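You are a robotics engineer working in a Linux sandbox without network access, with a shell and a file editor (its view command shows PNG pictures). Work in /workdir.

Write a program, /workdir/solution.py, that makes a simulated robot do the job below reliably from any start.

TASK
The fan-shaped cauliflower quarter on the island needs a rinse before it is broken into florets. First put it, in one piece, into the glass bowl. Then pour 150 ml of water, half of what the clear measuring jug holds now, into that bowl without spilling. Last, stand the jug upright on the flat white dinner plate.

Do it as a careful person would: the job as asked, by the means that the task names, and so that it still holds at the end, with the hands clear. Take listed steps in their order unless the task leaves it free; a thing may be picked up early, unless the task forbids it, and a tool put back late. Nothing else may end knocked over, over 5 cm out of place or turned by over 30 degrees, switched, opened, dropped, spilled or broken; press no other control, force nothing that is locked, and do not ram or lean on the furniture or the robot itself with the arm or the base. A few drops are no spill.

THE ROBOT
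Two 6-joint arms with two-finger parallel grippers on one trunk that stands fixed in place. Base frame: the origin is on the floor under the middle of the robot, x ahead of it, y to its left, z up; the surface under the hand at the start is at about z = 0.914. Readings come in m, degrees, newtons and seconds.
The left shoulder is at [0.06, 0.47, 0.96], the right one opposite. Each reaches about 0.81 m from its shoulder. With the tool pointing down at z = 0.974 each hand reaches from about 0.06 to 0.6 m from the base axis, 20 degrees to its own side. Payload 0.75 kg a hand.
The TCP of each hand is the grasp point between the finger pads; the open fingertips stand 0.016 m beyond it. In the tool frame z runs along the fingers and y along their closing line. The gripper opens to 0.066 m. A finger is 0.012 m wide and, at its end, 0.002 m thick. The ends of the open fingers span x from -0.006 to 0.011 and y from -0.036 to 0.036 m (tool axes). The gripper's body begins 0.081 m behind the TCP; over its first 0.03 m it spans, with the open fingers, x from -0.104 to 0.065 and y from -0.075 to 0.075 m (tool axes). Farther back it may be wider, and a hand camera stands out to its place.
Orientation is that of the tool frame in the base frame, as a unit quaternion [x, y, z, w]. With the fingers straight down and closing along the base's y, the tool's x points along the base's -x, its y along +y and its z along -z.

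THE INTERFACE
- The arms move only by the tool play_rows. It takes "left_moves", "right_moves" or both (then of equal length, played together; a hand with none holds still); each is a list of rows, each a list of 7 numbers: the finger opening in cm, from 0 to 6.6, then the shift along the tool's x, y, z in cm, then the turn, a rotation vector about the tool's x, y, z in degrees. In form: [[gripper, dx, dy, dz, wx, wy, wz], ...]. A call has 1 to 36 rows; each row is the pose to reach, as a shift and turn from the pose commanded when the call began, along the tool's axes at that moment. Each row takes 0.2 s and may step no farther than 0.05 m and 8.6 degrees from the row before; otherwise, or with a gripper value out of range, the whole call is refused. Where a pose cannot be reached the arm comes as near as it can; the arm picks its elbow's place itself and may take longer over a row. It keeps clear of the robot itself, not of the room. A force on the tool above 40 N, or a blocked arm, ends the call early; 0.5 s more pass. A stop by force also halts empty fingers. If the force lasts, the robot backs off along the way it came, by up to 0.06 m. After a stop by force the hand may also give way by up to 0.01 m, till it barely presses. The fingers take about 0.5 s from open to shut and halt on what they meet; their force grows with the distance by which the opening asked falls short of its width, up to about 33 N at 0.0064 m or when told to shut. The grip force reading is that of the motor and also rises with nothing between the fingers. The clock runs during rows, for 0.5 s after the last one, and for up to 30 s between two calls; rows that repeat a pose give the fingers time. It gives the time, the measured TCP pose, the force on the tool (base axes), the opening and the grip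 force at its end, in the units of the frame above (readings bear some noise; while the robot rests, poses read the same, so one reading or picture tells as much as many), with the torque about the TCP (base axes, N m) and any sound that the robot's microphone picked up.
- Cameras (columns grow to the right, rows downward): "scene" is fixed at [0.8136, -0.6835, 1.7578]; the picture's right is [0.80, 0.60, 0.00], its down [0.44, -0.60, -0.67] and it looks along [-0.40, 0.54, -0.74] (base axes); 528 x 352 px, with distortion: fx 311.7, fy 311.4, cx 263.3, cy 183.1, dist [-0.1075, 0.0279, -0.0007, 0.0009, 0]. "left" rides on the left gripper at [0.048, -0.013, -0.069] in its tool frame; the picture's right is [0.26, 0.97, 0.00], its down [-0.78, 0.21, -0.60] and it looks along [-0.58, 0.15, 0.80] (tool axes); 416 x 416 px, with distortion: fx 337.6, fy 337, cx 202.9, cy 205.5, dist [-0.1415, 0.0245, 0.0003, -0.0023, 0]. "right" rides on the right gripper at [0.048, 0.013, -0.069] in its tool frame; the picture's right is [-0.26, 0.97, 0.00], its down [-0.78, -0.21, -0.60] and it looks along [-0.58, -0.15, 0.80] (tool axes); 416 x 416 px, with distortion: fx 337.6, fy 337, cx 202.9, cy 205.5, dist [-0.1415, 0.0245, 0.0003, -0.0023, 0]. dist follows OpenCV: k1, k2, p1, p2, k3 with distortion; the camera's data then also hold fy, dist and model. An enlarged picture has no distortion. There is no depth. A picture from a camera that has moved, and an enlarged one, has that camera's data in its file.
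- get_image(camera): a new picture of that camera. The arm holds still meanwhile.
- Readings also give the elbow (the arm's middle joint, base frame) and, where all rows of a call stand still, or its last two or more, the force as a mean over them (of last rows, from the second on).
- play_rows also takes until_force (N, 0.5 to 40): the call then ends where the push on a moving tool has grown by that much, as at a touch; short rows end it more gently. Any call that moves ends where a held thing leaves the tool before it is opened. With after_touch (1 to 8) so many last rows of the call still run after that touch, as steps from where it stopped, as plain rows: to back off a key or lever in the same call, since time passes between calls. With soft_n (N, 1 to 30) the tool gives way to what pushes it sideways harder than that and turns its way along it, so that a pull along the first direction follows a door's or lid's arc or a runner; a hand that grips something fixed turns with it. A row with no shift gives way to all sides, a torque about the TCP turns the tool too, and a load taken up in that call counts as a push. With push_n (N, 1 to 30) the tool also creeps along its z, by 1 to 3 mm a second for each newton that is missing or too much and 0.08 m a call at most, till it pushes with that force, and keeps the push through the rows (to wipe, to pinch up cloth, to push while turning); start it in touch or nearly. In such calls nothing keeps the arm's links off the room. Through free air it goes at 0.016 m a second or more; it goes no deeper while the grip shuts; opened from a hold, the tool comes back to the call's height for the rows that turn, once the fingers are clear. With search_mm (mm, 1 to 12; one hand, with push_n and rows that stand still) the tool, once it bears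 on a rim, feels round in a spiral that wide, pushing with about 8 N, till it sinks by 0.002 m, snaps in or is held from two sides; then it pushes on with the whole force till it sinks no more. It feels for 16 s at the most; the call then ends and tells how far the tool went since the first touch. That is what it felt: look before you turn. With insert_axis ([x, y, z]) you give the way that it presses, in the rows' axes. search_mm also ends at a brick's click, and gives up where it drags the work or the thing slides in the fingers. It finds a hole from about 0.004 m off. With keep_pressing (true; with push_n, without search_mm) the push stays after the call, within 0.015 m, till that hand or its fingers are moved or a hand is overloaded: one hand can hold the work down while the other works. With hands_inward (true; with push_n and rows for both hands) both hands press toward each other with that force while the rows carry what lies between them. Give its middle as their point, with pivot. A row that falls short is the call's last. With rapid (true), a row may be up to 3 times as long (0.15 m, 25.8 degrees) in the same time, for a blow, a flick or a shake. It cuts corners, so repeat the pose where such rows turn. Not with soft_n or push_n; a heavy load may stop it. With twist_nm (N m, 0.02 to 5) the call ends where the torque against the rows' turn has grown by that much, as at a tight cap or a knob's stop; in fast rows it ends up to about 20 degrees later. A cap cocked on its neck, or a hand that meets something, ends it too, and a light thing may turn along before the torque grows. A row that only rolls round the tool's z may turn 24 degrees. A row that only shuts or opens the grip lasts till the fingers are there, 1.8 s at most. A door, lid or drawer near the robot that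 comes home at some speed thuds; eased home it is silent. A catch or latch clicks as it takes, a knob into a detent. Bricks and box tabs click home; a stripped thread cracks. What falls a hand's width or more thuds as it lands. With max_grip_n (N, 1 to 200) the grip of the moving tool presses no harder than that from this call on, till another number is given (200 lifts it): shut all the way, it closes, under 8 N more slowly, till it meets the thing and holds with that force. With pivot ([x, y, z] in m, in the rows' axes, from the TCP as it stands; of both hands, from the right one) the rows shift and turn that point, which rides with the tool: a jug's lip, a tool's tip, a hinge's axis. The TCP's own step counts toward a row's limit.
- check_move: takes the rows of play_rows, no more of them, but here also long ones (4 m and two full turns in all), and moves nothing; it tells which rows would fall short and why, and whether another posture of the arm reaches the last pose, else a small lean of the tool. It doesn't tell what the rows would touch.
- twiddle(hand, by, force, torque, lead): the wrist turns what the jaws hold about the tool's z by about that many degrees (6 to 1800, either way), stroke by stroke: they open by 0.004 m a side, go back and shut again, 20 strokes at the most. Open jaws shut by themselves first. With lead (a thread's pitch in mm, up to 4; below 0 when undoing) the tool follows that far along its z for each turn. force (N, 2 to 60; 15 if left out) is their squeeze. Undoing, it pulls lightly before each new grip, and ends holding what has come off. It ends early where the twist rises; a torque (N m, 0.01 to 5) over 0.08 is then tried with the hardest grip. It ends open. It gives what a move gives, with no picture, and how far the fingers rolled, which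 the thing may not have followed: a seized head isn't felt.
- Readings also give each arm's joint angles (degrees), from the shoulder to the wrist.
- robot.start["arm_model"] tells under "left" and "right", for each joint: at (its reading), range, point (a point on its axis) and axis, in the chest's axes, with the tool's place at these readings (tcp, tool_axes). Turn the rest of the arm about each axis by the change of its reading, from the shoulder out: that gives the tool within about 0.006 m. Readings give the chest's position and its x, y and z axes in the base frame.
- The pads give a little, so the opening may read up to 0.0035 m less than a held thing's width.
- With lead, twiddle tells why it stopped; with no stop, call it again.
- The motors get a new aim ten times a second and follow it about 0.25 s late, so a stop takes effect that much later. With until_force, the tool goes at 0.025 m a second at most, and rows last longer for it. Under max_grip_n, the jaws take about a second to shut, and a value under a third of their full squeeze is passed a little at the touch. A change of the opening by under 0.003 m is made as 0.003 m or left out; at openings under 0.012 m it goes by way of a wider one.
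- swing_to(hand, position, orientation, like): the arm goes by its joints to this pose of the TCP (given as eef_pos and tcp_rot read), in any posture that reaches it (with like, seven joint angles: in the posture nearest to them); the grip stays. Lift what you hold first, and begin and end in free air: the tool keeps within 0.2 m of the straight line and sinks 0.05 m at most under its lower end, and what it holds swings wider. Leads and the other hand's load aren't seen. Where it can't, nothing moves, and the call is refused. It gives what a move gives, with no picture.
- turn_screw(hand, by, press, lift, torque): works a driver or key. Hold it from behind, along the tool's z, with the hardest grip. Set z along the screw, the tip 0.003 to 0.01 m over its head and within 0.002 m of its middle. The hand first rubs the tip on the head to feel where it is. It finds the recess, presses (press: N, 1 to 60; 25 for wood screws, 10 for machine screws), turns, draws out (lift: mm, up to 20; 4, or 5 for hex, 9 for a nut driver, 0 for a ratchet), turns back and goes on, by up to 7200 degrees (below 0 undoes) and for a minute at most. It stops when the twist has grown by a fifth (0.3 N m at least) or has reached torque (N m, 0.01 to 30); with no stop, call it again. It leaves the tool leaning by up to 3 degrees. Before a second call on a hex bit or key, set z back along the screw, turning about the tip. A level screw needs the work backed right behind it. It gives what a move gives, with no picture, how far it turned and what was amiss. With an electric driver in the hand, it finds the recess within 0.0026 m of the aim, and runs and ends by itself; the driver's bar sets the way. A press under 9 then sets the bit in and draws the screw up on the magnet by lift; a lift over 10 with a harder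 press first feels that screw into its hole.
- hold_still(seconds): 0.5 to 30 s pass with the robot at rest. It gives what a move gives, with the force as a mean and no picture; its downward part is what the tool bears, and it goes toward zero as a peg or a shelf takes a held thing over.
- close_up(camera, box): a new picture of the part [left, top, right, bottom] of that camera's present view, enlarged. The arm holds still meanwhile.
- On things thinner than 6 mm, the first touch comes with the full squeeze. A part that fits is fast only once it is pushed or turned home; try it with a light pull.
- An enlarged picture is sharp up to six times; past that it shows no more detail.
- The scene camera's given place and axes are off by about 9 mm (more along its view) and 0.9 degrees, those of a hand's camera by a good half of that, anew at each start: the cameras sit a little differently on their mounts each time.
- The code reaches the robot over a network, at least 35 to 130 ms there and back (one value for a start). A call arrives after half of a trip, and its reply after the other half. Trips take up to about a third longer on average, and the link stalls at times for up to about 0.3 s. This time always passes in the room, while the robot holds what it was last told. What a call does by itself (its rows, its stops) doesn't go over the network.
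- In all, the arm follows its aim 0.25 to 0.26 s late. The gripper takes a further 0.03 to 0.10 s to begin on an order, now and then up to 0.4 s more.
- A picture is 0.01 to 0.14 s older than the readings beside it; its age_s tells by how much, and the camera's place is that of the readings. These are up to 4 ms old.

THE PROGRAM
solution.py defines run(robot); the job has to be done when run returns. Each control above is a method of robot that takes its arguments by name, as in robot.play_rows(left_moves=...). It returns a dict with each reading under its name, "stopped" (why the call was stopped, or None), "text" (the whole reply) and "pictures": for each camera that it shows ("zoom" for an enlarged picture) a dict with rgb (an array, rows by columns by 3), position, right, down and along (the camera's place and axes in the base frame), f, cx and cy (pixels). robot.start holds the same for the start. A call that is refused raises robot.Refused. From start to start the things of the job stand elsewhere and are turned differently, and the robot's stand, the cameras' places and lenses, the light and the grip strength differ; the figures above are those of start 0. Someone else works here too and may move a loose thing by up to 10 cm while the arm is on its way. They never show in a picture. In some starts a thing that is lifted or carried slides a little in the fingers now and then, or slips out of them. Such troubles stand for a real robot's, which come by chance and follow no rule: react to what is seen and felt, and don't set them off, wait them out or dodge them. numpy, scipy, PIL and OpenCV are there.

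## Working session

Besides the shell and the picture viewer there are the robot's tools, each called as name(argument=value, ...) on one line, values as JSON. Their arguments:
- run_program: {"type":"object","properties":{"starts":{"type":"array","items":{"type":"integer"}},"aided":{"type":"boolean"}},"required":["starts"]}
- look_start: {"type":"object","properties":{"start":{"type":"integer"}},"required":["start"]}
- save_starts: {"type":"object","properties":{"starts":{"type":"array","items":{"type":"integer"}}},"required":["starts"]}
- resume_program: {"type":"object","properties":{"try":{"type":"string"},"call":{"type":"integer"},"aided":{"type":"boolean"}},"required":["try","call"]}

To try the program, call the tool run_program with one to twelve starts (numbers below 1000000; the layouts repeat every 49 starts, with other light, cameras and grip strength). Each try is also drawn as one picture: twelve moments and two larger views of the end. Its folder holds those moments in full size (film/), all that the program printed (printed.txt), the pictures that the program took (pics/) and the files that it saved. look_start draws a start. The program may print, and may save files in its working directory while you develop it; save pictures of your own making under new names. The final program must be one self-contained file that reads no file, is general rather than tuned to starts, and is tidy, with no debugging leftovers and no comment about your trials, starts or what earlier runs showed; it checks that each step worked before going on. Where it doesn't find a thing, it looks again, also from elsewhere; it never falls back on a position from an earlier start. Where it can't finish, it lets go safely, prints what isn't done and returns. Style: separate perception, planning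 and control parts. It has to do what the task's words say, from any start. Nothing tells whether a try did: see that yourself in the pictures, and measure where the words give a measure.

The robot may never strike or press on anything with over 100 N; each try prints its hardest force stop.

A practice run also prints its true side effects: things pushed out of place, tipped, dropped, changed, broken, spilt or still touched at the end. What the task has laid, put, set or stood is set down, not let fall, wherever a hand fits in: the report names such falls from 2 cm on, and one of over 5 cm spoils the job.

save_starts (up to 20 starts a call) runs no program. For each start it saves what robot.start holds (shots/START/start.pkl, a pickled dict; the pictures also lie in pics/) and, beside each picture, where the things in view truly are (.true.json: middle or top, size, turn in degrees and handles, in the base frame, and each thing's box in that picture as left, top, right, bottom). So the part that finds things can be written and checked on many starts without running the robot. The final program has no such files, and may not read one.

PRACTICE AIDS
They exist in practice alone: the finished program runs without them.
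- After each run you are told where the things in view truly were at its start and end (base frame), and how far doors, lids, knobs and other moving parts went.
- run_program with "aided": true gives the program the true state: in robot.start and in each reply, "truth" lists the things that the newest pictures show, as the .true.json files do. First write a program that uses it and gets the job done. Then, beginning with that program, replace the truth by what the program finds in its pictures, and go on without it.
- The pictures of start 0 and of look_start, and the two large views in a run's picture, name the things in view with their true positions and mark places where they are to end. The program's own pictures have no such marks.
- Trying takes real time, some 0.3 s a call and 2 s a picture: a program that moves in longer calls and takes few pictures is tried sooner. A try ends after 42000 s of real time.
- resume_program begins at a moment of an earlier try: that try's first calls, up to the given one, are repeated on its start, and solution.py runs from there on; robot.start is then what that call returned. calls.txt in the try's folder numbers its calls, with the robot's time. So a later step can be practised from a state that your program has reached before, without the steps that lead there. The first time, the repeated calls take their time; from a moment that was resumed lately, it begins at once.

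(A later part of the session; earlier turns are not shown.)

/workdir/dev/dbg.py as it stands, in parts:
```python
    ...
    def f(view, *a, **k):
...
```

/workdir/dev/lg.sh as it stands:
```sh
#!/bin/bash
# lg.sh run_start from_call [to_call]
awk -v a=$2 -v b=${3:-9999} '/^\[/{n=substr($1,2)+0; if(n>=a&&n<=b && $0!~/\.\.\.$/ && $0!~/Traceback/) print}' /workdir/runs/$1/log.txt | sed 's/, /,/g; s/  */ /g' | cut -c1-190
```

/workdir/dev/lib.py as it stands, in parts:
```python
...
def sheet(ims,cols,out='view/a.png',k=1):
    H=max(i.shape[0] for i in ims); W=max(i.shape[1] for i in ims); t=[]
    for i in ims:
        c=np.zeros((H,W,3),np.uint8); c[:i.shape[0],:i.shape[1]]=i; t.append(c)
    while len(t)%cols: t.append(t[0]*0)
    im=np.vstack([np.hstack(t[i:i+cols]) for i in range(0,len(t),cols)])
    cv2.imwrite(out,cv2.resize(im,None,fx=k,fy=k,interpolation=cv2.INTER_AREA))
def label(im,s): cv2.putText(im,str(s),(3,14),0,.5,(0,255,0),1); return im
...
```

run_program(starts=[61,62,64,65,66,67,68,70,71,75,76,77])

```text
start 61: the program ran to its end; ended at 724 s after 386 calls; force stops 0; side effects: none; picture: runs/048_start61/film.png
truly, at the start (base frame, m): cored cauliflower quarter middle [0.456, 0.281, 0.976], turned -90.0 degrees; glass bowl middle [0.409, 0.115, 0.961], turned -90.0 degrees; measuring jug middle [0.428, -0.078, 0.986], turned 10.0 degrees; dinner plate middle [0.36, -0.37, 0.926], turned -90.0 degrees; cauliflower floret middle [0.43, 0.331, 0.968], turned -90.0 degrees; cauliflower floret middle [0.415, 0.306, 0.947], turned -90.0 degrees; cauliflower floret middle [0.419, 0.266, 0.943], turned -90.0 degrees; cauliflower floret middle [0.437, 0.247, 0.954], turned -90.0 degrees; cauliflower floret middle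 [0.485, 0.263, 0.968], turned -90.0 degrees
truly, at the end (base frame, m): cored cauliflower quarter middle [0.421, 0.107, 0.973], turned -94.0 degrees; glass bowl middle [0.409, 0.115, 0.961], turned -90.0 degrees; measuring jug middle [0.362, -0.364, 0.993], turned 87.0 degrees; dinner plate middle [0.36, -0.37, 0.926], turned -90.0 degrees; cauliflower crumb middle [0.515, -0.39, 0.916], turned -90.0 degrees; cauliflower floret middle [0.395, 0.139, 1.013], turned -94.0 degrees; cauliflower floret middle [0.415, 0.152, 0.98], turned -94.0 degrees; cauliflower floret middle [0.373, 0.133, 0.986], turned -94.0 degrees; cauliflower floret middle [0.426, 0.135, 0.946], turned -94.0 degrees; cauliflower floret middle [0.373, 0.11, 0.952], turned -94.0 degrees; cauliflower crumb middle [0.615, -0.612, 0.918], turned -90.0 degrees; cauliflower floret middle [0.394, 0.095, 0.939], turned -94.0 degrees
Setback: the jug is not to be seen well in the hand.
Setback: the jug is not to be seen well in the hand.
ml t303 t304 t299 t297 t294 t297 t293 t291 t290 t291 262 204 176 158 146 t140 goal 144

start 62: the program ran to its end; ended at 437 s after 280 calls; force stops 0; side effects: none; picture: runs/048_start62/film.png
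truly, at the start (base frame, m): cored cauliflower quarter middle [0.506, 0.381, 0.976], turned -90.0 degrees; glass bowl middle [0.41, 0.196, 0.961], turned -88.0 degrees; measuring jug middle [0.39, -0.026, 0.986], turned 173.0 degrees; dinner plate middle [0.41, -0.27, 0.926], turned -90.0 degrees; cauliflower leaf middle [0.469, 0.335, 0.943], turned -90.0 degrees; cauliflower floret middle [0.487, 0.347, 0.954], turned -90.0 degrees; cauliflower floret middle [0.469, 0.366, 0.943], turned -90.0 degrees; cauliflower floret middle [0.465, 0.406, 0.947], turned -90.0 degrees; cauliflower floret middle [0.535, 0.363, 0.968], turned -90.0 degrees; cauliflower floret middle [0.48, 0.431, 0.968], turned -90.0 degrees; cauliflower floret middle [0.525, 0.379, 0.942], turned -90.0 degrees
truly, at the end (base frame, m): glass bowl middle [0.409, 0.201, 0.961], turned -92.0 degrees; measuring jug middle [0.395, -0.275, 0.993], turned -171.0 degrees; dinner plate middle [0.41, -0.27, 0.926], turned -90.0 degrees; cauliflower floret middle [0.403, 0.22, 1.012], turned -98.0 degrees; cauliflower floret middle [0.382, 0.216, 0.984], turned -98.0 degrees; cauliflower floret middle [0.427, 0.227, 0.98], turned -98.0 degrees; cauliflower floret middle [0.45, 0.177, 0.952], turned -98.0 degrees
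Setback: the left hand did not get to its goal.
ml t303 t305 t305 t307 303 252 179 157 t143 goal 155

start 64: the program ran to its end; ended at 474 s after 294 calls; force stops 0; side effects: none; picture: runs/048_start64/film.png
truly, at the start (base frame, m): cored cauliflower quarter middle [0.556, 0.381, 0.976], turned -90.0 degrees; glass bowl middle [0.509, 0.215, 0.961], turned -90.0 degrees; measuring jug middle [0.431, -0.009, 0.986], turned 132.0 degrees; dinner plate middle [0.46, -0.27, 0.926], turned -90.0 degrees; cauliflower leaf middle [0.519, 0.335, 0.943], turned -90.0 degrees; cauliflower floret middle [0.537, 0.347, 0.954], turned -90.0 degrees; cauliflower floret middle [0.519, 0.366, 0.943], turned -90.0 degrees; cauliflower floret middle [0.515, 0.406, 0.947], turned -90.0 degrees; cauliflower floret middle [0.53, 0.431, 0.968], turned -90.0 degrees; cauliflower floret middle [0.585, 0.363, 0.968], turned -90.0 degrees; cauliflower floret middle [0.575, 0.379, 0.942], turned -90.0 degrees
truly, at the end (base frame, m): glass bowl middle [0.509, 0.215, 0.961], turned -90.0 degrees; measuring jug middle [0.448, -0.273, 0.993], turned 158.0 degrees; dinner plate middle [0.46, -0.27, 0.926], turned -90.0 degrees; cauliflower floret middle [0.49, 0.269, 0.998], turned -91.0 degrees; cauliflower floret middle [0.472, 0.253, 0.972], turned -91.0 degrees; cauliflower floret middle [0.494, 0.197, 0.952], turned -91.0 degrees; cauliflower floret middle [0.544, 0.209, 0.964], turned -91.0 degrees; cauliflower crumb middle [0.615, -0.29, 0.916], turned -90.0 degrees
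Setback: the jug has slid in the fingers and needs a new hold.
ml t305 t308 t306 t304 317 224 181 171 168 t124 t122 t122 goal 156

start 65: the program ran to its end; ended at 477 s after 291 calls; force stops 0; side effects: none; picture: runs/048_start65/film.png
truly, at the start (base frame, m): cored cauliflower quarter middle [0.506, 0.331, 0.976], turned -90.0 degrees; glass bowl middle [0.358, 0.152, 0.961], turned 90.0 degrees; measuring jug middle [0.479, -0.081, 0.986], turned 8.0 degrees; dinner plate middle [0.41, -0.32, 0.926], turned -90.0 degrees; cauliflower floret middle [0.48, 0.381, 0.968], turned -90.0 degrees; cauliflower floret middle [0.465, 0.356, 0.947], turned -90.0 degrees; cauliflower floret middle [0.51, 0.366, 0.947], turned -90.0 degrees; cauliflower floret middle [0.469, 0.316, 0.943], turned -90.0 degrees; cauliflower floret middle [0.487, 0.297, 0.954], turned -90.0 degrees; cauliflower floret middle [0.525, 0.329, 0.942], turned -90.0 degrees; cauliflower floret middle [0.535, 0.313, 0.968], turned -90.0 degrees
truly, at the end (base frame, m): glass bowl middle [0.358, 0.152, 0.961], turned 90.0 degrees; measuring jug middle [0.398, -0.322, 0.993], turned -172.0 degrees; dinner plate middle [0.41, -0.32, 0.926], turned -90.0 degrees; cauliflower floret middle [0.35, 0.172, 1.012], turned -94.0 degrees; cauliflower floret middle [0.37, 0.182, 0.979], turned -94.0 degrees; cauliflower floret middle [0.328, 0.165, 0.986], turned -94.0 degrees; cauliflower crumb middle [0.565, -0.34, 0.916], turned -90.0 degrees; cauliflower crumb middle [0.665, -0.562, 0.918], turned -90.0 degrees
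ml t298 t297 t300 t301 t298 t297 309 220 183 153 t152 goal 148

start 66: the program ran to its end; ended at 583 s after 349 calls; force stops 0; side effects: none; picture: runs/048_start66/film.png
truly, at the start (base frame, m): cored cauliflower quarter middle [0.556, 0.431, 0.976], turned -90.0 degrees; glass bowl middle [0.509, 0.265, 0.961], turned -90.0 degrees; measuring jug middle [0.439, 0.037, 0.986], turned -23.0 degrees; dinner plate middle [0.429, -0.237, 0.926], turned -94.0 degrees; cauliflower leaf middle [0.519, 0.385, 0.943], turned -90.0 degrees; cauliflower floret middle [0.537, 0.397, 0.954], turned -90.0 degrees; cauliflower floret middle [0.519, 0.416, 0.943], turned -90.0 degrees; cauliflower floret middle [0.515, 0.456, 0.947], turned -90.0 degrees; cauliflower floret middle [0.53, 0.481, 0.968], turned -90.0 degrees; cauliflower floret middle [0.585, 0.413, 0.968], turned -90.0 degrees; cauliflower floret middle [0.575, 0.429, 0.942], turned -90.0 degrees; cauliflower floret middle [0.56, 0.466, 0.947], turned -90.0 degrees
truly, at the end (base frame, m): cored cauliflower quarter middle [0.52, 0.263, 0.973], turned -89.0 degrees; glass bowl middle [0.509, 0.265, 0.961], turned -90.0 degrees; measuring jug middle [0.42, -0.23, 0.993], turned 179.0 degrees; dinner plate middle [0.429, -0.237, 0.926], turned -94.0 degrees; cauliflower floret middle [0.492, 0.293, 1.013], turned -89.0 degrees; cauliflower floret middle [0.47, 0.285, 0.986], turned -89.0 degrees; cauliflower floret middle [0.511, 0.307, 0.98], turned -89.0 degrees; cauliflower floret middle [0.494, 0.249, 0.939], turned -89.0 degrees; cauliflower floret middle [0.522, 0.291, 0.946], turned -89.0 degrees; cauliflower floret middle [0.543, 0.266, 0.946], turned -89.0 degrees
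Setback: the left hand did not get to its goal.
ml t294 t292 t288 t287 t290 t290 t285 t284 315 203 168 152 144 t148 goal 140

start 67: the program ran to its end; ended at 511 s after 300 calls; force stops 0; side effects: none; picture: runs/048_start67/film.png
truly, at the start (base frame, m): cored cauliflower quarter middle [0.606, 0.381, 0.976], turned -90.0 degrees; glass bowl middle [0.538, 0.204, 0.961], turned 4.0 degrees; measuring jug middle [0.477, -0.036, 0.986], turned -40.0 degrees; dinner plate middle [0.47, -0.336, 0.926], turned 91.0 degrees
truly, at the end (base frame, m): glass bowl middle [0.538, 0.204, 0.961], turned 4.0 degrees; measuring jug middle [0.456, -0.335, 0.993], turned 175.0 degrees; dinner plate middle [0.47, -0.336, 0.926], turned 91.0 degrees
ml t300 t301 t298 t297 t297 t298 307 231 176 160 142 t139 goal 148

start 68: the program ran to its end; ended at 480 s after 288 calls; force stops 0; side effects: none; picture: runs/048_start68/film.png
truly, at the start (base frame, m): cored cauliflower quarter middle [0.556, 0.381, 0.976], turned -90.0 degrees; glass bowl middle [0.509, 0.215, 0.961], turned -90.0 degrees; measuring jug middle [0.431, -0.075, 0.986], turned 29.0 degrees; dinner plate middle [0.433, -0.39, 0.926], turned 92.0 degrees; cauliflower floret middle [0.53, 0.431, 0.968], turned -90.0 degrees; cauliflower floret middle [0.515, 0.406, 0.947], turned -90.0 degrees; cauliflower floret middle [0.519, 0.366, 0.943], turned -90.0 degrees; cauliflower floret middle [0.56, 0.416, 0.947], turned -90.0 degrees; cauliflower floret middle [0.537, 0.347, 0.954], turned -90.0 degrees; cauliflower floret middle [0.575, 0.379, 0.942], turned -90.0 degrees; cauliflower floret middle [0.585, 0.363, 0.968], turned -90.0 degrees
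truly, at the end (base frame, m): glass bowl middle [0.509, 0.215, 0.961], turned -90.0 degrees; measuring jug middle [0.435, -0.376, 0.993], turned 87.0 degrees; dinner plate middle [0.433, -0.39, 0.926], turned 92.0 degrees; cauliflower floret middle [0.501, 0.231, 1.012], turned -94.0 degrees; cauliflower floret middle [0.48, 0.227, 0.985], turned -94.0 degrees; cauliflower floret middle [0.523, 0.242, 0.981], turned -94.0 degrees; cauliflower floret middle [0.535, 0.223, 0.947], turned -94.0 degrees
ml t304 t307 t302 t298 301 257 211 179 151 t160 goal 152

start 70: the program ran to its end; ended at 578 s after 340 calls; force stops 0; side effects: none; picture: runs/048_start70/film.png
truly, at the start (base frame, m): cored cauliflower quarter middle [0.556, 0.381, 0.976], turned -90.0 degrees; glass bowl middle [0.512, 0.191, 0.961], turned 1.0 degrees; measuring jug middle [0.458, -0.024, 0.986], turned -27.0 degrees; dinner plate middle [0.46, -0.27, 0.926], turned -90.0 degrees; cauliflower leaf middle [0.519, 0.335, 0.943], turned -90.0 degrees; cauliflower floret middle [0.537, 0.347, 0.954], turned -90.0 degrees; cauliflower floret middle [0.519, 0.366, 0.943], turned -90.0 degrees; cauliflower floret middle [0.515, 0.406, 0.947], turned -90.0 degrees; cauliflower floret middle [0.53, 0.431, 0.968], turned -90.0 degrees; cauliflower floret middle [0.585, 0.363, 0.968], turned -90.0 degrees; cauliflower floret middle [0.575, 0.379, 0.942], turned -90.0 degrees; cauliflower floret middle [0.56, 0.416, 0.947], turned -90.0 degrees
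truly, at the end (base frame, m): cored cauliflower quarter middle [0.534, 0.18, 0.976], turned -74.0 degrees; glass bowl middle [0.512, 0.191, 0.961], turned 1.0 degrees; measuring jug middle [0.445, -0.267, 0.993], turned -167.0 degrees; dinner plate middle [0.46, -0.27, 0.926], turned -90.0 degrees; cauliflower floret middle [0.498, 0.207, 1.011], turned -74.0 degrees; cauliflower floret middle [0.48, 0.195, 0.983], turned -74.0 degrees; cauliflower floret middle [0.518, 0.223, 0.98], turned -74.0 degrees; cauliflower floret middle [0.536, 0.207, 0.948], turned -74.0 degrees; cauliflower floret middle [0.515, 0.161, 0.941], turned -74.0 degrees; cauliflower floret middle [0.559, 0.186, 0.952], turned -74.0 degrees
ml t296 t294 t289 t288 t293 t294 307 262 193 166 154 140 t146 goal 144

start 71: the program ran to its end; ended at 477 s after 294 calls; force stops 0; side effects: none; picture: runs/048_start71/film.png
truly, at the start (base frame, m): cored cauliflower quarter middle [0.556, 0.381, 0.976], turned -90.0 degrees; glass bowl middle [0.509, 0.215, 0.961], turned -90.0 degrees; measuring jug middle [0.427, -0.035, 0.986], turned 170.0 degrees; dinner plate middle [0.46, -0.27, 0.926], turned -90.0 degrees; cauliflower leaf middle [0.519, 0.335, 0.943], turned -90.0 degrees; cauliflower floret middle [0.537, 0.347, 0.954], turned -90.0 degrees; cauliflower floret middle [0.519, 0.366, 0.943], turned -90.0 degrees; cauliflower floret middle [0.515, 0.406, 0.947], turned -90.0 degrees; cauliflower floret middle [0.53, 0.431, 0.968], turned -90.0 degrees; cauliflower floret middle [0.585, 0.363, 0.968], turned -90.0 degrees
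truly, at the end (base frame, m): glass bowl middle [0.509, 0.215, 0.961], turned -90.0 degrees; measuring jug middle [0.444, -0.273, 0.993], turned -165.0 degrees; dinner plate middle [0.46, -0.27, 0.926], turned -90.0 degrees; cauliflower floret middle [0.491, 0.243, 1.012], turned -87.0 degrees; cauliflower floret middle [0.469, 0.233, 0.986], turned -87.0 degrees; cauliflower floret middle [0.495, 0.194, 0.943], turned -87.0 degrees; cauliflower crumb middle [0.615, -0.29, 0.916], turned -90.0 degrees
Setback: the left hand did not get to its goal.
ml t297 t296 t301 t304 303 253 173 166 142 t151 goal 151

start 75: the program ran to its end; ended at 421 s after 251 calls; force stops 0; side effects: none; picture: runs/048_start75/film.png
truly, at the start (base frame, m): cored cauliflower quarter middle [0.456, 0.281, 0.976], turned -90.0 degrees; glass bowl middle [0.409, 0.115, 0.961], turned -90.0 degrees; measuring jug middle [0.313, -0.098, 0.986], turned 30.0 degrees; dinner plate middle [0.342, -0.342, 0.926], turned -180.0 degrees; cauliflower floret middle [0.43, 0.331, 0.968], turned -90.0 degrees; cauliflower floret middle [0.415, 0.306, 0.947], turned -90.0 degrees; cauliflower floret middle [0.46, 0.316, 0.947], turned -90.0 degrees; cauliflower floret middle [0.419, 0.266, 0.943], turned -90.0 degrees; cauliflower floret middle [0.437, 0.247, 0.954], turned -90.0 degrees; cauliflower floret middle [0.475, 0.279, 0.942], turned -90.0 degrees; cauliflower floret middle [0.485, 0.263, 0.968], turned -90.0 degrees; cauliflower crumb middle [0.654, -0.327, 0.994], turned -90.0 degrees
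truly, at the end (base frame, m): glass bowl middle [0.409, 0.115, 0.961], turned -90.0 degrees; measuring jug middle [0.341, -0.324, 0.993], turned 101.0 degrees; dinner plate middle [0.342, -0.342, 0.926], turned -180.0 degrees; cauliflower crumb middle [0.515, -0.39, 0.916], turned -90.0 degrees; cauliflower floret middle [0.399, 0.133, 1.012], turned -90.0 degrees; cauliflower floret middle [0.421, 0.144, 0.98], turned -90.0 degrees; cauliflower floret middle [0.378, 0.126, 0.985], turned -90.0 degrees; cauliflower crumb middle [0.654, -0.327, 0.994], turned -90.0 degrees; cauliflower floret middle [0.433, 0.126, 0.947], turned -90.0 degrees; cauliflower floret middle [0.381, 0.101, 0.952], turned -90.0 degrees
ml t301 t301 t301 t301 315 223 176 153 t153 goal 151

start 76: the program ran to its end; ended at 945 s after 695 calls; force stops 0; side effects: jug tipped; spilled 168 ml or g; jug was dropped, not set down; something was spilt; picture: runs/048_start76/film.png
truly, at the start (base frame, m): cored cauliflower quarter middle [0.556, 0.331, 0.976], turned -90.0 degrees; glass bowl middle [0.568, 0.146, 0.961], turned 88.0 degrees; measuring jug middle [0.48, -0.065, 0.986], turned 90.0 degrees; dinner plate middle [0.444, -0.305, 0.926], turned 88.0 degrees; cauliflower floret middle [0.53, 0.381, 0.968], turned -90.0 degrees; cauliflower floret middle [0.515, 0.356, 0.947], turned -90.0 degrees; cauliflower floret middle [0.519, 0.316, 0.943], turned -90.0 degrees; cauliflower floret middle [0.56, 0.366, 0.947], turned -90.0 degrees; cauliflower floret middle [0.537, 0.297, 0.954], turned -90.0 degrees; cauliflower floret middle [0.575, 0.329, 0.942], turned -90.0 degrees; cauliflower floret middle [0.585, 0.313, 0.968], turned -90.0 degrees
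truly, at the end (base frame, m): cored cauliflower quarter middle [0.578, 0.153, 0.973], turned -65.0 degrees; glass bowl middle [0.568, 0.146, 0.961], turned 88.0 degrees; measuring jug middle [0.377, -0.098, 0.962], turned -162.0 degrees; dinner plate middle [0.444, -0.305, 0.926], turned 88.0 degrees; cauliflower floret middle [0.54, 0.169, 1.013], turned -65.0 degrees; cauliflower floret middle [0.551, 0.19, 0.98], turned -65.0 degrees; cauliflower floret middle [0.523, 0.153, 0.986], turned -65.0 degrees; cauliflower floret middle [0.569, 0.18, 0.946], turned -65.0 degrees
291 row 12 (right hand): the held thing left the tool
Setback: stopped in row 12 (right hand): the held thing left the tool; the commanded pose is now the measured one.
Setback: swing_to was refused: it found no way there; nothing moved.
Setback: the jug is not where it was.
Setback: the jug is not where it was.
Setback: the jug is not where it was.
Setback: the jug is not where it was.
Setback: the jug is not where it was.
Setback: the jug is not where it was.
Not done: the jug is not on the plate.
ml t303 t303 t303 t303 t303 t302 287 191 173 159 goal 153

start 77: the program ran to its end; ended at 759 s after 409 calls; force stops 0; side effects: none; picture: runs/048_start77/film.png
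truly, at the start (base frame, m): cored cauliflower quarter middle [0.556, 0.281, 0.976], turned -90.0 degrees; glass bowl middle [0.478, 0.088, 0.961], turned 78.0 degrees; measuring jug middle [0.39, -0.178, 0.986], turned 122.0 degrees; dinner plate middle [0.431, -0.467, 0.926], turned 176.0 degrees; cauliflower floret middle [0.53, 0.331, 0.968], turned -90.0 degrees; cauliflower floret middle [0.515, 0.306, 0.947], turned -90.0 degrees; cauliflower floret middle [0.519, 0.266, 0.943], turned -90.0 degrees; cauliflower floret middle [0.537, 0.247, 0.954], turned -90.0 degrees; cauliflower floret middle [0.585, 0.263, 0.968], turned -90.0 degrees
truly, at the end (base frame, m): cored cauliflower quarter middle [0.502, 0.082, 0.975], turned -62.0 degrees; glass bowl middle [0.478, 0.088, 0.961], turned 78.0 degrees; measuring jug middle [0.435, -0.453, 0.993], turned 86.0 degrees; dinner plate middle [0.431, -0.467, 0.926], turned 176.0 degrees; cauliflower floret middle [0.462, 0.098, 1.012], turned -62.0 degrees; cauliflower floret middle [0.446, 0.083, 0.985], turned -62.0 degrees; cauliflower floret middle [0.46, 0.063, 0.951], turned -62.0 degrees; cauliflower floret middle [0.486, 0.059, 0.94], turned -62.0 degrees; cauliflower floret middle [0.475, 0.119, 0.981], turned -62.0 degrees
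Setback: the jug is not to be seen well in the hand.
ml t307 t310 t312 t313 t310 t309 t310 t308 t308 t308 t311 t313 312 297 194 166 t170 goal 160
```

```bash
cd /workdir; dev/lg.sh 048_start76 95 296 | grep -v "fit \|> " | cut -c1-175 | tail -62
```

```text
[136] take ok t=242 w=0.0096 g=32.8 err=[-1,0,0] F=11 q=[64.0,25.0,89.0,-73.0,37.0,94.0] None
[139] lift ok t=247 w=0.0096 g=33.2 err=[1,-1,0] F=2 q=[64.0,22.0,81.0,-62.0,44.0,77.0] None
[140] plan right handle None [0.506,-0.045,0.914] yaw -165 tilt 0.0 h 0.07
[144] carry ok t=256 w=0.0096 g=32.7 err=[0,0,0] F=21 q=[31.0,17.0,88.0,66.0,62.0,-95.0] None
[152] let_go ok t=270 None
[152] set_down ok t=270 None
[152] step ok t=270 None
[152] done ok t=270 False None
[156] water 303 goal 153
[157] water 302 goal 153
[157] plan left handle 225 [0.409,-0.001,0.966] yaw -135 tilt 0.0 h 0.07
[161] plan left handle 225 [0.408,-0.005,0.966] yaw -135 tilt 0.0 h 0.07
[164] close_in ok t=282 w=0.066 g=0.1 err=[2,1,2] F=14 q=[51.0,17.0,102.0,78.0,15.0,-89.0] None
[172] width 0.0049 at [405,-90,978] None
[177] width 0.0099 at [398,-71,973] None
[177] take ok t=302 w=0.0099 g=33.2 err=[0,0,-1] F=3 q=[54.0,28.0,87.0,71.0,12.0,-80.0] None
[181] lift ok t=308 w=0.0096 g=33.1 err=[0,-1,-1] F=20 q=[55.0,24.0,82.0,37.0,16.0,-47.0] None
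[182] plan left handle 225 [0.402,-0.005,0.966] yaw -135 tilt 0.0 h 0.07
[187] carry ok t=316 w=0.0099 g=32.8 err=[0,0,1] F=20 q=[74.0,24.0,83.0,-68.0,40.0,77.0] None
[191] level 191s 0.70 0.79 288 ml
[195] level 195s 0.71 0.80 287 ml
[195] water 287 goal 153
[195] REL 0.71 slid 4 chg [-4.9,-1.7,8.2] shift [9,-4] w 0.0099
[195] left 287 goal 153 next 64.7
[202] still None
[204] tilt ok t=347 w=0.0096 g=32.9 err=[0,0,0] F=7 q=[74.0,25.0,82.0,-68.0,40.0,76.0] None
[208] level 208s 0.72 0.84 190 ml
[212] level 212s 0.73 0.82 192 ml
[212] water 191 goal 153
[212] REL 0.67 slid 5 chg [-5.3,0.6,8.3] shift [0,1] w 0.0096
[212] left 191 goal 153 next 66.3
[219] still None
[221] tilt ok t=381 w=0.0096 g=33.3 err=[-1,-3,3] F=13 q=[74.0,24.0,82.0,-67.0,40.0,76.0] None
[225] level 225s 0.69 0.82 173 ml
[229] level 229s 0.69 0.80 173 ml
[229] water 173 goal 153
[229] REL 0.67 slid 4 chg [-4.7,1.0,8.6] shift [4,-1] w 0.0096
[229] left 173 goal 153 next 67.2
[236] still None
[238] tilt ok t=415 w=0.0096 g=33.5 err=[0,0,1] F=17 q=[74.0,25.0,82.0,-67.0,40.0,76.0] None
[242] level 242s 0.72 0.83 159 ml
[246] level 246s 0.72 0.83 160 ml
[246] water 159 goal 153
[246] REL 0.66 slid 7 chg [-7.2,0.9,9.6] shift [-4,3] w 0.0096
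[247] plan left handle None [0.501,-0.054,0.914] yaw -168 tilt 0.0 h 0.07
[250] carry ok t=428 w=0.0096 g=33.2 err=[0,0,1] F=21 q=[54.0,24.0,80.0,34.0,17.0,-46.0] None
[260] let_go ok t=446 None
[260] set_down ok t=446 None
[260] step ok t=446 None
[262] done ok t=446 False None
[265] plan right handle None [0.441,-0.315,0.922] yaw -165 tilt 0.0 h 0.07
[269] plan right handle None [0.45,-0.306,0.922] yaw -165 tilt 0.0 h 0.07
[274] close_in ok t=458 w=0.0655 g=0.1 err=[0,0,2] F=11 q=[23.0,20.0,96.0,66.0,66.0,-108.0] None
[279] width 0.0086 at [410,-57,981] None
[284] width 0.0096 at [413,-69,982] None
[284] take ok t=474 w=0.0096 g=33.0 err=[0,0,0] F=4 q=[30.0,25.0,90.0,68.0,63.0,-101.0] None
[288] lift ok t=479 w=0.0096 g=32.9 err=[0,-1,-3] F=20 q=[31.0,20.0,85.0,65.0,65.0,-95.0] None
[289] plan right handle None [0.447,-0.314,0.922] yaw -165 tilt 0.0 h 0.07
[291] STOP stopped in row 12 (right hand): the held thing left the tool; the commanded pose is now the measured one
[291] carry SETBACK stopped in row 12 (right hand): the held thing left the tool; the commanded pose is now the measured one
[291] step SETBACK stopped in row 12 (right hand): the held thing left the tool; the commanded pose is now the measured one
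[295] let_go ok t=492 None
```

```bash
cd /workdir; dev/lg.sh 048_start64 130 260 | grep -v "fit \|> " | cut -c1-175 | head -64; cat dev/d.py
```

```text
[130] water 304 goal 156
[130] plan left handle 180 [0.317,0.191,0.966] yaw 180 tilt 0.0 h 0.07
[134] plan left handle 180 [0.309,0.207,0.966] yaw 180 tilt 0.0 h 0.07
[137] close_in ok t=212 w=0.0659 g=0.1 err=[-2,2,-2] F=15 q=[40.0,17.0,101.0,72.0,51.0,-104.0] None
[147] width 0.0097 at [343,-31,987] None
[151] width 0.0097 at [343,-40,986] None
[157] width 0.0097 at [347,-32,990] None
[157] take ok t=238 w=0.0097 g=27.1 err=[3,-2,3] F=4 q=[47.0,23.0,91.0,74.0,43.0,-97.0] None
[160] lift ok t=243 w=0.0097 g=26.9 err=[1,0,1] F=3 q=[48.0,18.0,87.0,64.0,44.0,-87.0] None
[161] plan left handle 180 [0.311,0.214,0.966] yaw 180 tilt 0.0 h 0.07
[164] carry ok t=252 w=0.0101 g=27.2 err=[-1,0,0] F=5 q=[30.0,-35.0,145.0,69.0,50.0,-98.0] None
[168] level 168s 0.67 0.84 318 ml
[172] level 172s 0.68 0.84 317 ml
[172] water 317 goal 156
[172] REL 0.68 slid -0 chg [0.1,-0.4,-0.3] shift [-13,8] w 0.0101
[172] left 317 goal 156 next 64.5
[179] still None
[181] tilt ok t=282 w=0.0097 g=26.6 err=[-1,0,0] F=6 q=[30.0,-39.0,148.0,68.0,50.0,-96.0] None
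[185] level 185s 0.69 0.87 224 ml
[189] level 189s 0.69 0.87 224 ml
[189] water 224 goal 156
[189] REL 0.63 slid 1 chg [0.2,0.6,0.1] shift [1,-1] w 0.0097
[189] left 224 goal 156 next 67.3
[194] still None
[196] tilt ok t=315 w=0.0097 g=27.6 err=[-1,-1,1] F=13 q=[31.0,-38.0,147.0,67.0,50.0,-95.0] None
[200] level 200s 0.70 0.87 181 ml
[204] level 204s 0.69 0.88 180 ml
[204] water 181 goal 156
[204] REL 0.63 slid 1 chg [0.2,0.7,-0.3] shift [1,-1] w 0.0097
[204] left 181 goal 156 next 68.3
[209] still None
[211] tilt ok t=346 w=0.0094 g=26.7 err=[-1,0,-1] F=6 q=[31.0,-38.0,147.0,67.0,49.0,-95.0] None
[215] level 215s 0.71 0.84 171 ml
[219] level 219s 0.71 0.84 172 ml
[219] water 171 goal 156
[219] REL 0.64 slid 6 chg [-1.9,0.5,-2.1] shift [-2,8] w 0.0094
[219] left 171 goal 156 next 69.1
[224] still None
[225] tilt ok t=376 w=0.0086 g=27.7 err=[0,0,1] F=11 q=[28.0,-40.0,146.0,66.0,52.0,-94.0] None
[229] level 229s 0.71 0.62 167 ml
[233] level 233s 0.71 0.60 169 ml
[233] water 168 goal 156
[233] REL 0.69 slid 37 chg [-4.7,-3.6,-0.5] shift [9,-9] w 0.0086
[233] step SETBACK the jug has slid in the fingers and needs a new hold
[240] let_go ok t=408 None
[242] recover ok t=410 True None
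[242] done ok t=410 False None
[248] water 124 goal 156
[249] water 122 goal 156
[249] plan right handle None [0.465,-0.265,0.922] yaw 165 tilt 0.0 h 0.07
[253] plan right handle None [0.469,-0.284,0.922] yaw 165 tilt 0.0 h 0.07
[258] close_in ok t=425 w=0.0659 g=0.1 err=[-1,0,0] F=7 q=[44.0,-5.0,131.0,91.0,24.0,-105.0] None
exec(open('dev/lib.py').read())
def show(run,a,b,name='jug'):
    print('==',run)
    for d in data(run):
        if a<=d['n']<=b:
            t=next((t for t in d['truth'] or [] if name in t['name']),None)
            tm=d['text'].split('time')[1][:9] if 'time' in d['text'] else ''
            print(d['n'],d['side'][0],tm.split('\n')[0],'w',d['w'],'g',d['g'],'tcp',d['pose'][:3,3].round(3).tolist(),'err',((d['pose']-d['goal'])[:3,3]*1000).round().astype(int).tolist(),t and (t['centre'],t['yaw'],t['tilt'],t['foot_top_z'][0]),'STOP' if d['stop'] else '')
if __name__=='__main__':
    for x in sys.argv[1:]:
        r,a,b,*n=x.split(':'); show(r,int(a),int(b),*n)
```

```bash
cd /workdir; python3 dev/d.py 048_start76:275:295 048_start64:220:226; ls runs/048_start76/ | grep "^o2[6-9]\|^o30"; python3 - <<'E'
exec(open('dev/lib.py').read())
fs=sorted(glob.glob('runs/048_start76/o2[6-9]*.jpg'))+sorted(glob.glob('runs/048_start76/o30[0-2]*.jpg'))
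print(fs)
sheet([label(cv2.imread(f),f[-9:]) for f in ['runs/048_start76/o274r.jpg','runs/048_start76/o289s.jpg']+fs[-2:]+['runs/048_start64/o219s.jpg','runs/048_start64/o233s.jpg']],3)
E
```

```text
== 048_start76
275 r : 460.5 w 0.0325 g 0.1 tcp [0.42, -0.097, 0.984] err [2, -1, 2] None 
276 r : 461.4 w 0.0325 g 0.0 tcp [0.419, -0.094, 0.982] err [0, 1, 0] None 
277 r : 462.6 w 0.0325 g 0.0 tcp [0.418, -0.094, 0.982] err [0, 1, 0] None 
278 r : 464.4 w 0.0325 g 0.1 tcp [0.41, -0.058, 0.981] err [-1, -1, -1] None 
279 r : 466.8 w 0.0086 g 33.1 tcp [0.41, -0.057, 0.981] err [0, 1, -1] None 
280 r : 468.1 w 0.0187 g 0.1 tcp [0.41, -0.056, 0.982] err [0, 1, 0] None 
281 r : 469.3 w 0.0187 g 0.0 tcp [0.409, -0.07, 0.98] err [-4, -1, -2] None 
282 r : 470.3 w 0.0187 g 0.2 tcp [0.413, -0.068, 0.983] err [0, 1, 1] None 
283 r : 471.2 w 0.0187 g 0.1 tcp [0.414, -0.069, 0.982] err [1, 0, 0] None 
284 r : 473.6 w 0.0096 g 33.0 tcp [0.413, -0.069, 0.982] err [0, 0, 0] None 
285 r : 476.4 w 0.0096 g 33.1 tcp [0.41, -0.07, 1.056] err [-3, 0, 7] None 
286 r : 477.3 w 0.0096 g 33.2 tcp [0.412, -0.069, 1.058] err [-1, 0, 9] None 
287 r : 478.3 w 0.0096 g 33.0 tcp [0.413, -0.071, 1.048] err [1, -1, -1] None 
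288 r : 479.3 w 0.0096 g 32.9 tcp [0.413, -0.07, 1.046] err [0, -1, -3] None 
290 r : 481.1 w 0.0096 g 33.3 tcp [0.413, -0.07, 1.047] err [0, 0, -2] None 
291 r : 484.5 w 0.0 g 26.0 tcp [0.383, -0.215, 1.057] err [28, 126, 8] None STOP
292 r : 486.3 w 0.033 g 0.0 tcp [0.383, -0.215, 1.057] err [0, 0, 0] None 
293 r : 488.6 w 0.033 g 0.1 tcp [0.391, -0.29, 1.064] err [-2, -1, 7] None 
294 r : 489.8 w 0.066 g 0.1 tcp [0.392, -0.291, 1.064] err [-1, -1, 7] None 
295 r : 492.1 w 0.066 g 0.1 tcp [0.305, -0.469, 1.149] err [5, 2, -10] None 
== 048_start64
220 l : 354.5 w 0.0094 g 27.3 tcp [0.2, 0.23, 1.046] err [-1, 0, -1] None 
221 l : 358.5 w 0.0094 g 27.1 tcp [0.313, 0.23, 1.171] err [2, 0, -3] None 
222 l : 359.5 w 0.0094 g 27.2 tcp [0.312, 0.229, 1.175] err [0, 0, 1] None 
223 l : 365.0 w 0.0094 g 27.3 tcp [0.362, 0.228, 1.208] err [1, -1, -2] None 
225 l : 375.9 w 0.0086 g 27.7 tcp [0.202, 0.229, 1.048] err [0, 0, 1] None 
o261s.jpg
o262s.jpg
o263s.jpg
o264s.jpg
o265s.jpg
o268r.jpg
o269s.jpg
o274r.jpg
o289s.jpg
o298s.jpg
o300s.jpg
o301s.jpg
o302s.jpg
o305s.jpg
o307s.jpg
o308s.jpg
o309s.jpg
['runs/048_start76/o261s.jpg', 'runs/048_start76/o262s.jpg', 'runs/048_start76/o263s.jpg', 'runs/048_start76/o264s.jpg', 'runs/048_start76/o265s.jpg', 'runs/048_start76/o268r.jpg', 'runs/048_start76/o269s.jpg', 'runs/048_start76/o274r.jpg', 'runs/048_start76/o289s.jpg', 'runs/048_start76/o298s.jpg', 'runs/048_start76/o300s.jpg', 'runs/048_start76/o301s.jpg', 'runs/048_start76/o302s.jpg']
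```

View /workdir/view/a.png

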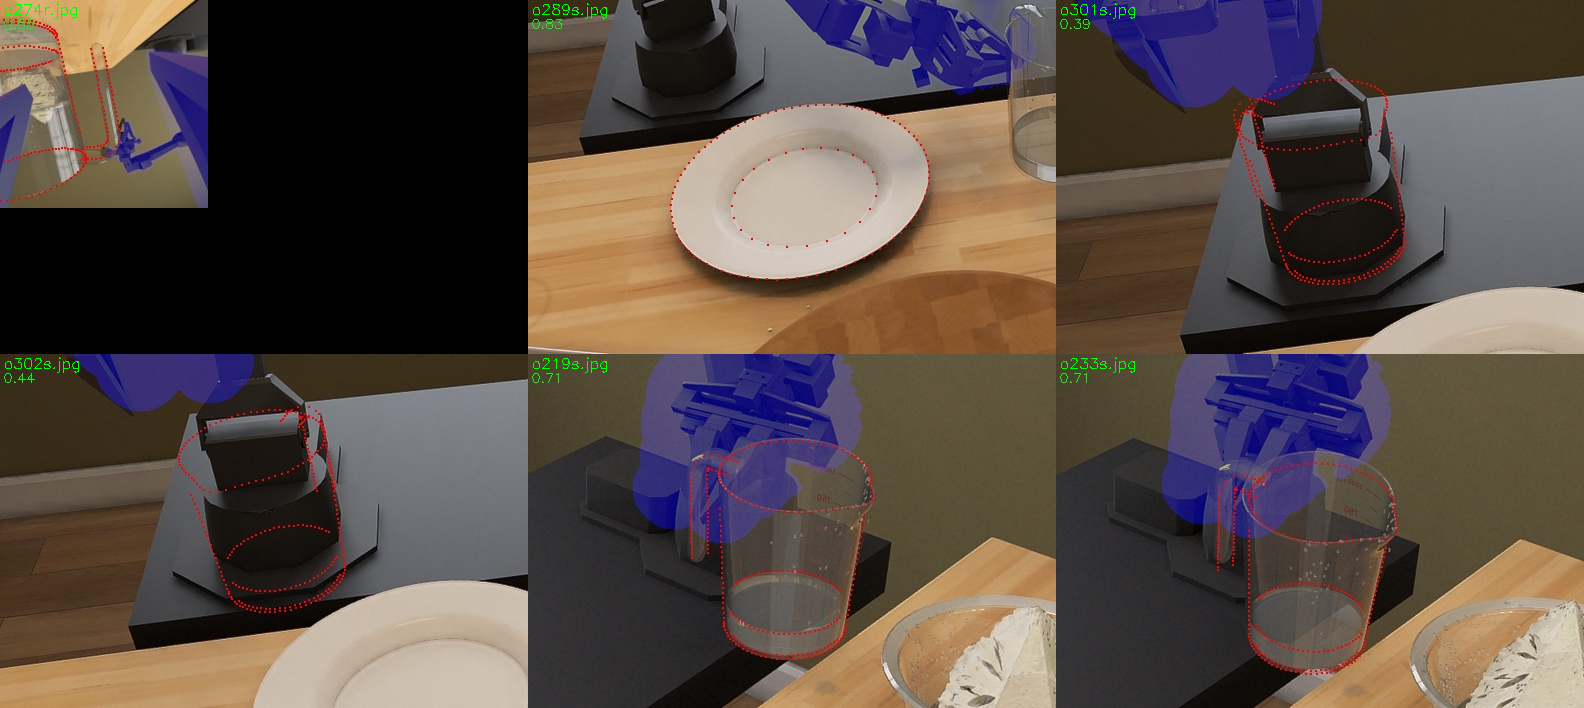

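```bash
cd /workdir; for s in 62 66 71 61 77; do echo == $s; n=$(grep -m1 SETBACK runs/048_start$s/log.txt | sed 's/\[\([0-9]*\)\].*/\1/'); dev/lg.sh 048_start$s $((n-12)) $n | cut -c1-165 | tail -9; done
```

```text
== 62
[212] level 212s 0.64 0.79 156 ml
[212] water 157 goal 155
[212] REL 0.64 slid -4 chg [-0.7,3.2,5.5] shift [-9,19] w 0.0097
[214] fit 214s Plate 0.85 [0.409,-0.264,0.921] yaw -0 tilt 0.7 d [0,0,7] [0.3,0.7,-0.2]
[214] plan left handle None [0.327,-0.032,0.914] yaw 180 tilt 0.0 h 0.07
[219] carry ok t=335 w=0.0097 g=24.3 err=[-3,32,-1] F=19 q=[68.0,-3.0,114.0,28.0,11.0,-32.0] None
[220] > None err [26,32,-31]
[220] set_down SETBACK the left hand did not get to its goal
[220] step SETBACK the left hand did not get to its goal
== 66
[132] width 0.0068 at [387,-25,989] None
[135] width 0.01 at [369,-25,988] None
[135] take ok t=214 w=0.01 g=33.3 err=[-1,0,1] F=21 q=[75.0,34.0,75.0,-68.0,65.0,100.0] None
[139] lift ok t=222 w=0.0096 g=33.2 err=[0,-1,0] F=25 q=[75.0,32.0,65.0,-64.0,71.0,86.0] None
[140] fit 140s Bowl 0.71 [0.502,0.245,0.924] yaw -0 tilt 0.1 d [0,0,10] [-0.1,0.0,-0.4]
[140] plan left handle 180 [0.29,0.245,0.966] yaw 180 tilt 0.0 h 0.07
[143] carry SETBACK the left hand did not get to its goal
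[143] step SETBACK the left hand did not get to its goal
== 71
[223] fit 223s Bowl 0.61 [0.521,0.227,0.924] yaw -0 tilt 0.7 d [0,0,10] [0.7,0.3,-0.1]
[224] fit 224s Bowl 0.61 [0.522,0.227,0.924] yaw -0 tilt 0.7 d [0,0,10] [0.7,0.3,-0.0]
[225] level 225s 0.71 0.82 142 ml
[225] water 142 goal 151
[225] REL 0.71 slid -15 chg [2.5,1.8,3.5] shift [0,0] w 0.0095
[226] fit 226s Plate 0.86 [0.472,-0.258,0.921] yaw -0 tilt 0.2 d [0,0,7] [0.2,0.1,-0.2]
[226] plan left handle None [0.417,-0.015,0.914] yaw 180 tilt 0.0 h 0.07
[228] carry SETBACK the left hand did not get to its goal
[228] step SETBACK the left hand did not get to its goal
== 61
[150] lift ok t=238 w=0.0098 g=25.8 err=[0,-1,-1] F=3 q=[24.0,16.0,92.0,61.0,91.0,-110.0] None
[151] fit 151s Bowl 0.65 [0.408,0.112,0.916] yaw -0 tilt 0.3 d [0,0,2] [-0.0,-0.3,-0.2]
[151] plan right handle 165 [0.196,0.139,0.966] yaw 165 tilt 0.0 h 0.13
[157] carry ok t=257 w=0.01 g=26.1 err=[0,0,2] F=27 q=[94.0,25.0,80.0,-60.0,29.0,71.0] None
[159] fit 159s Bowl 0.64 [0.409,0.111,0.915] yaw -0 tilt 0.4 d [0,0,1] [-0.1,-0.4,-0.4]
[160] fit 160s Bowl 0.64 [0.409,0.111,0.915] yaw -0 tilt 0.4 d [0,0,1] [-0.0,-0.4,-0.3]
[161] level 161s 0.56 0.00 187 ml
[161] step SETBACK the jug is not to be seen well in the hand
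== 77
[213] take ok t=340 w=0.01 g=23.8 err=[0,0,1] F=14 q=[68.0,15.0,104.0,-57.0,85.0,119.0] None
[215] lift ok t=344 w=0.01 g=23.7 err=[-1,-1,1] F=3 q=[69.0,8.0,100.0,-58.0,89.0,112.0] None
[216] fit 216s Bowl 0.67 [0.48,0.069,0.906] yaw 1 tilt 0.2 d [0,0,-8] [-0.1,-0.2,0.7]
[216] plan right handle 300 [0.562,-0.129,0.966] yaw -60 tilt 0.0 h 0.07
[221] carry ok t=355 w=0.0103 g=24.3 err=[-1,0,-1] F=17 q=[21.0,18.0,89.0,40.0,20.0,-45.0] None
[223] fit 223s Bowl 0.65 [0.481,0.068,0.906] yaw 1 tilt 0.3 d [0,0,-8] [-0.1,-0.3,0.6]
[224] fit 224s Bowl 0.65 [0.481,0.068,0.906] yaw 1 tilt 0.3 d [0,0,-8] [-0.1,-0.2,0.6]
[225] level 225s 0.41 0.00 374 ml
[225] step SETBACK the jug is not to be seen well in the hand
```

```bash
cd /workdir; for s in 61 62 64 65 66 67 68 70 71 75 76 77; do echo -n "$s: "; awk '/ left [0-9]+ goal/{printf " %s>%s",$3,$7} /level/{c=substr($3,4,1); sc=$4"/"$5} /REL/{match($0,/slid [-0-9]+/); s=substr($0,RSTART+5,RLENGTH-5); match($0,/chg \[[^]]*\]/); split(substr($0,RSTART+5,RLENGTH-6),a,","); printf " [%s %s s%s y%s]",c,sc,s,a[2]+0}' runs/048_start$s/log.txt; echo; done
```

```text
61:  [s 0.52/0.79 s1 y0.7] 262>65.3 [s 0.61/0.90 s-7 y0] 204>67.8 [s 0.61/0.83 s-7 y-0.1] 176>69.2 [l 0.61/0.84 s-9 y-0.2] 158>69.9 [s 0.62/0.85 s-8 y0] [s 0.58/0.60 s-10 y-0.3]
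62:  [r 0.70/0.81 s-6 y-2.4] 303>64.6 [s 0.63/0.74 s-4 y2.4] 252>68.5 [r 0.71/0.88 s-6 y2] 179>69.6 [s 0.64/0.79 s-4 y3.2] [s 0.67/0.74 s4 y0.6]
64:  [s 0.68/0.84 s-0 y-0.4] 317>64.5 [s 0.69/0.87 s1 y0.6] 224>67.3 [s 0.69/0.88 s1 y0.7] 181>68.3 [s 0.71/0.84 s6 y0.5] 171>69.1 [s 0.71/0.60 s37 y-3.6] [s 0.63/0.87 s2 y-0.7]
65:  [r 0.67/0.85 s-0 y1] 309>65.1 [s 0.66/0.80 s4 y0.1] 220>68.0 [s 0.68/0.83 s2 y0.2] 183>69.4 [s 0.67/0.84 s1 y0.3] [s 0.67/0.89 s2 y0.6]
66:  [s 0.64/0.63 s-7 y-2.3] 315>65.6 [s 0.72/0.77 s-10 y1.2] 203>68.2 [s 0.69/0.80 s-13 y0.8] 168>69.4 [s 0.68/0.81 s-13 y0.9] 152>70.0 [s 0.69/0.79 s-13 y1.2] [s 0.61/0.76 s25 y-0.7]
67:  [s 0.71/0.87 s-12 y-1.7] 307>65.1 [s 0.69/0.88 s-15 y1] 231>68.4 [s 0.68/0.89 s-15 y0.7] 176>69.7 [s 0.70/0.89 s-15 y0.7] 160>70.3 [s 0.71/0.88 s-16 y0.8] [s 0.74/0.86 s-9 y3]
68:  [s 0.69/0.83 s-9 y-4.1] 301>64.8 [s 0.71/0.79 s-9 y1.3] 257>69.0 [s 0.71/0.79 s-15 y1.9] 211>71.4 [s 0.69/0.80 s-17 y3] 179>72.6 [s 0.70/0.79 s-21 y3.8] [s 0.66/0.82 s-3 y0.1]
70:  [r 0.69/0.88 s-12 y-4.9] 307>65.3 [r 0.71/0.86 s-16 y1.5] 262>70.0 [s 0.70/0.72 s-12 y3.2] 193>72.1 [s 0.69/0.78 s-11 y3.7] 166>73.0 [s 0.69/0.83 s-11 y3.6] 154>73.6 [s 0.69/0.86 s-13 y3.5] [s 0.62/0.79 s9 y-1.7]
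71:  [s 0.70/0.83 s-12 y-1.8] 303>64.9 [s 0.71/0.82 s-14 y1.2] 253>68.9 [s 0.67/0.82 s-16 y1.6] 173>69.9 [s 0.67/0.82 s-15 y1.9] 166>70.6 [s 0.71/0.82 s-15 y1.8] [s 0.66/0.75 s-2 y-0.2]
75:  [s 0.77/0.74 s-3 y0.1] 315>64.9 [s 0.72/0.70 s-6 y-0.2] 223>67.8 [s 0.72/0.79 s-6 y-0.1] 176>68.9 [s 0.72/0.77 s-8 y0] [s 0.68/0.84 s0 y2]
76:  [s 0.71/0.80 s4 y-1.7] 287>64.7 [s 0.73/0.82 s5 y0.6] 191>66.3 [s 0.69/0.80 s4 y1] 173>67.2 [s 0.72/0.83 s7 y0.9]
77:  [s 0.62/0.88 s-14 y-2.2] 312>64.3 [s 0.72/0.82 s-18 y2.9] 297>69.8 [s 0.62/0.84 s-18 y0.9] 194>71.2 [s 0.64/0.83 s-7 y-0.3] [s 0.70/0.75 s2 y1.8]
```

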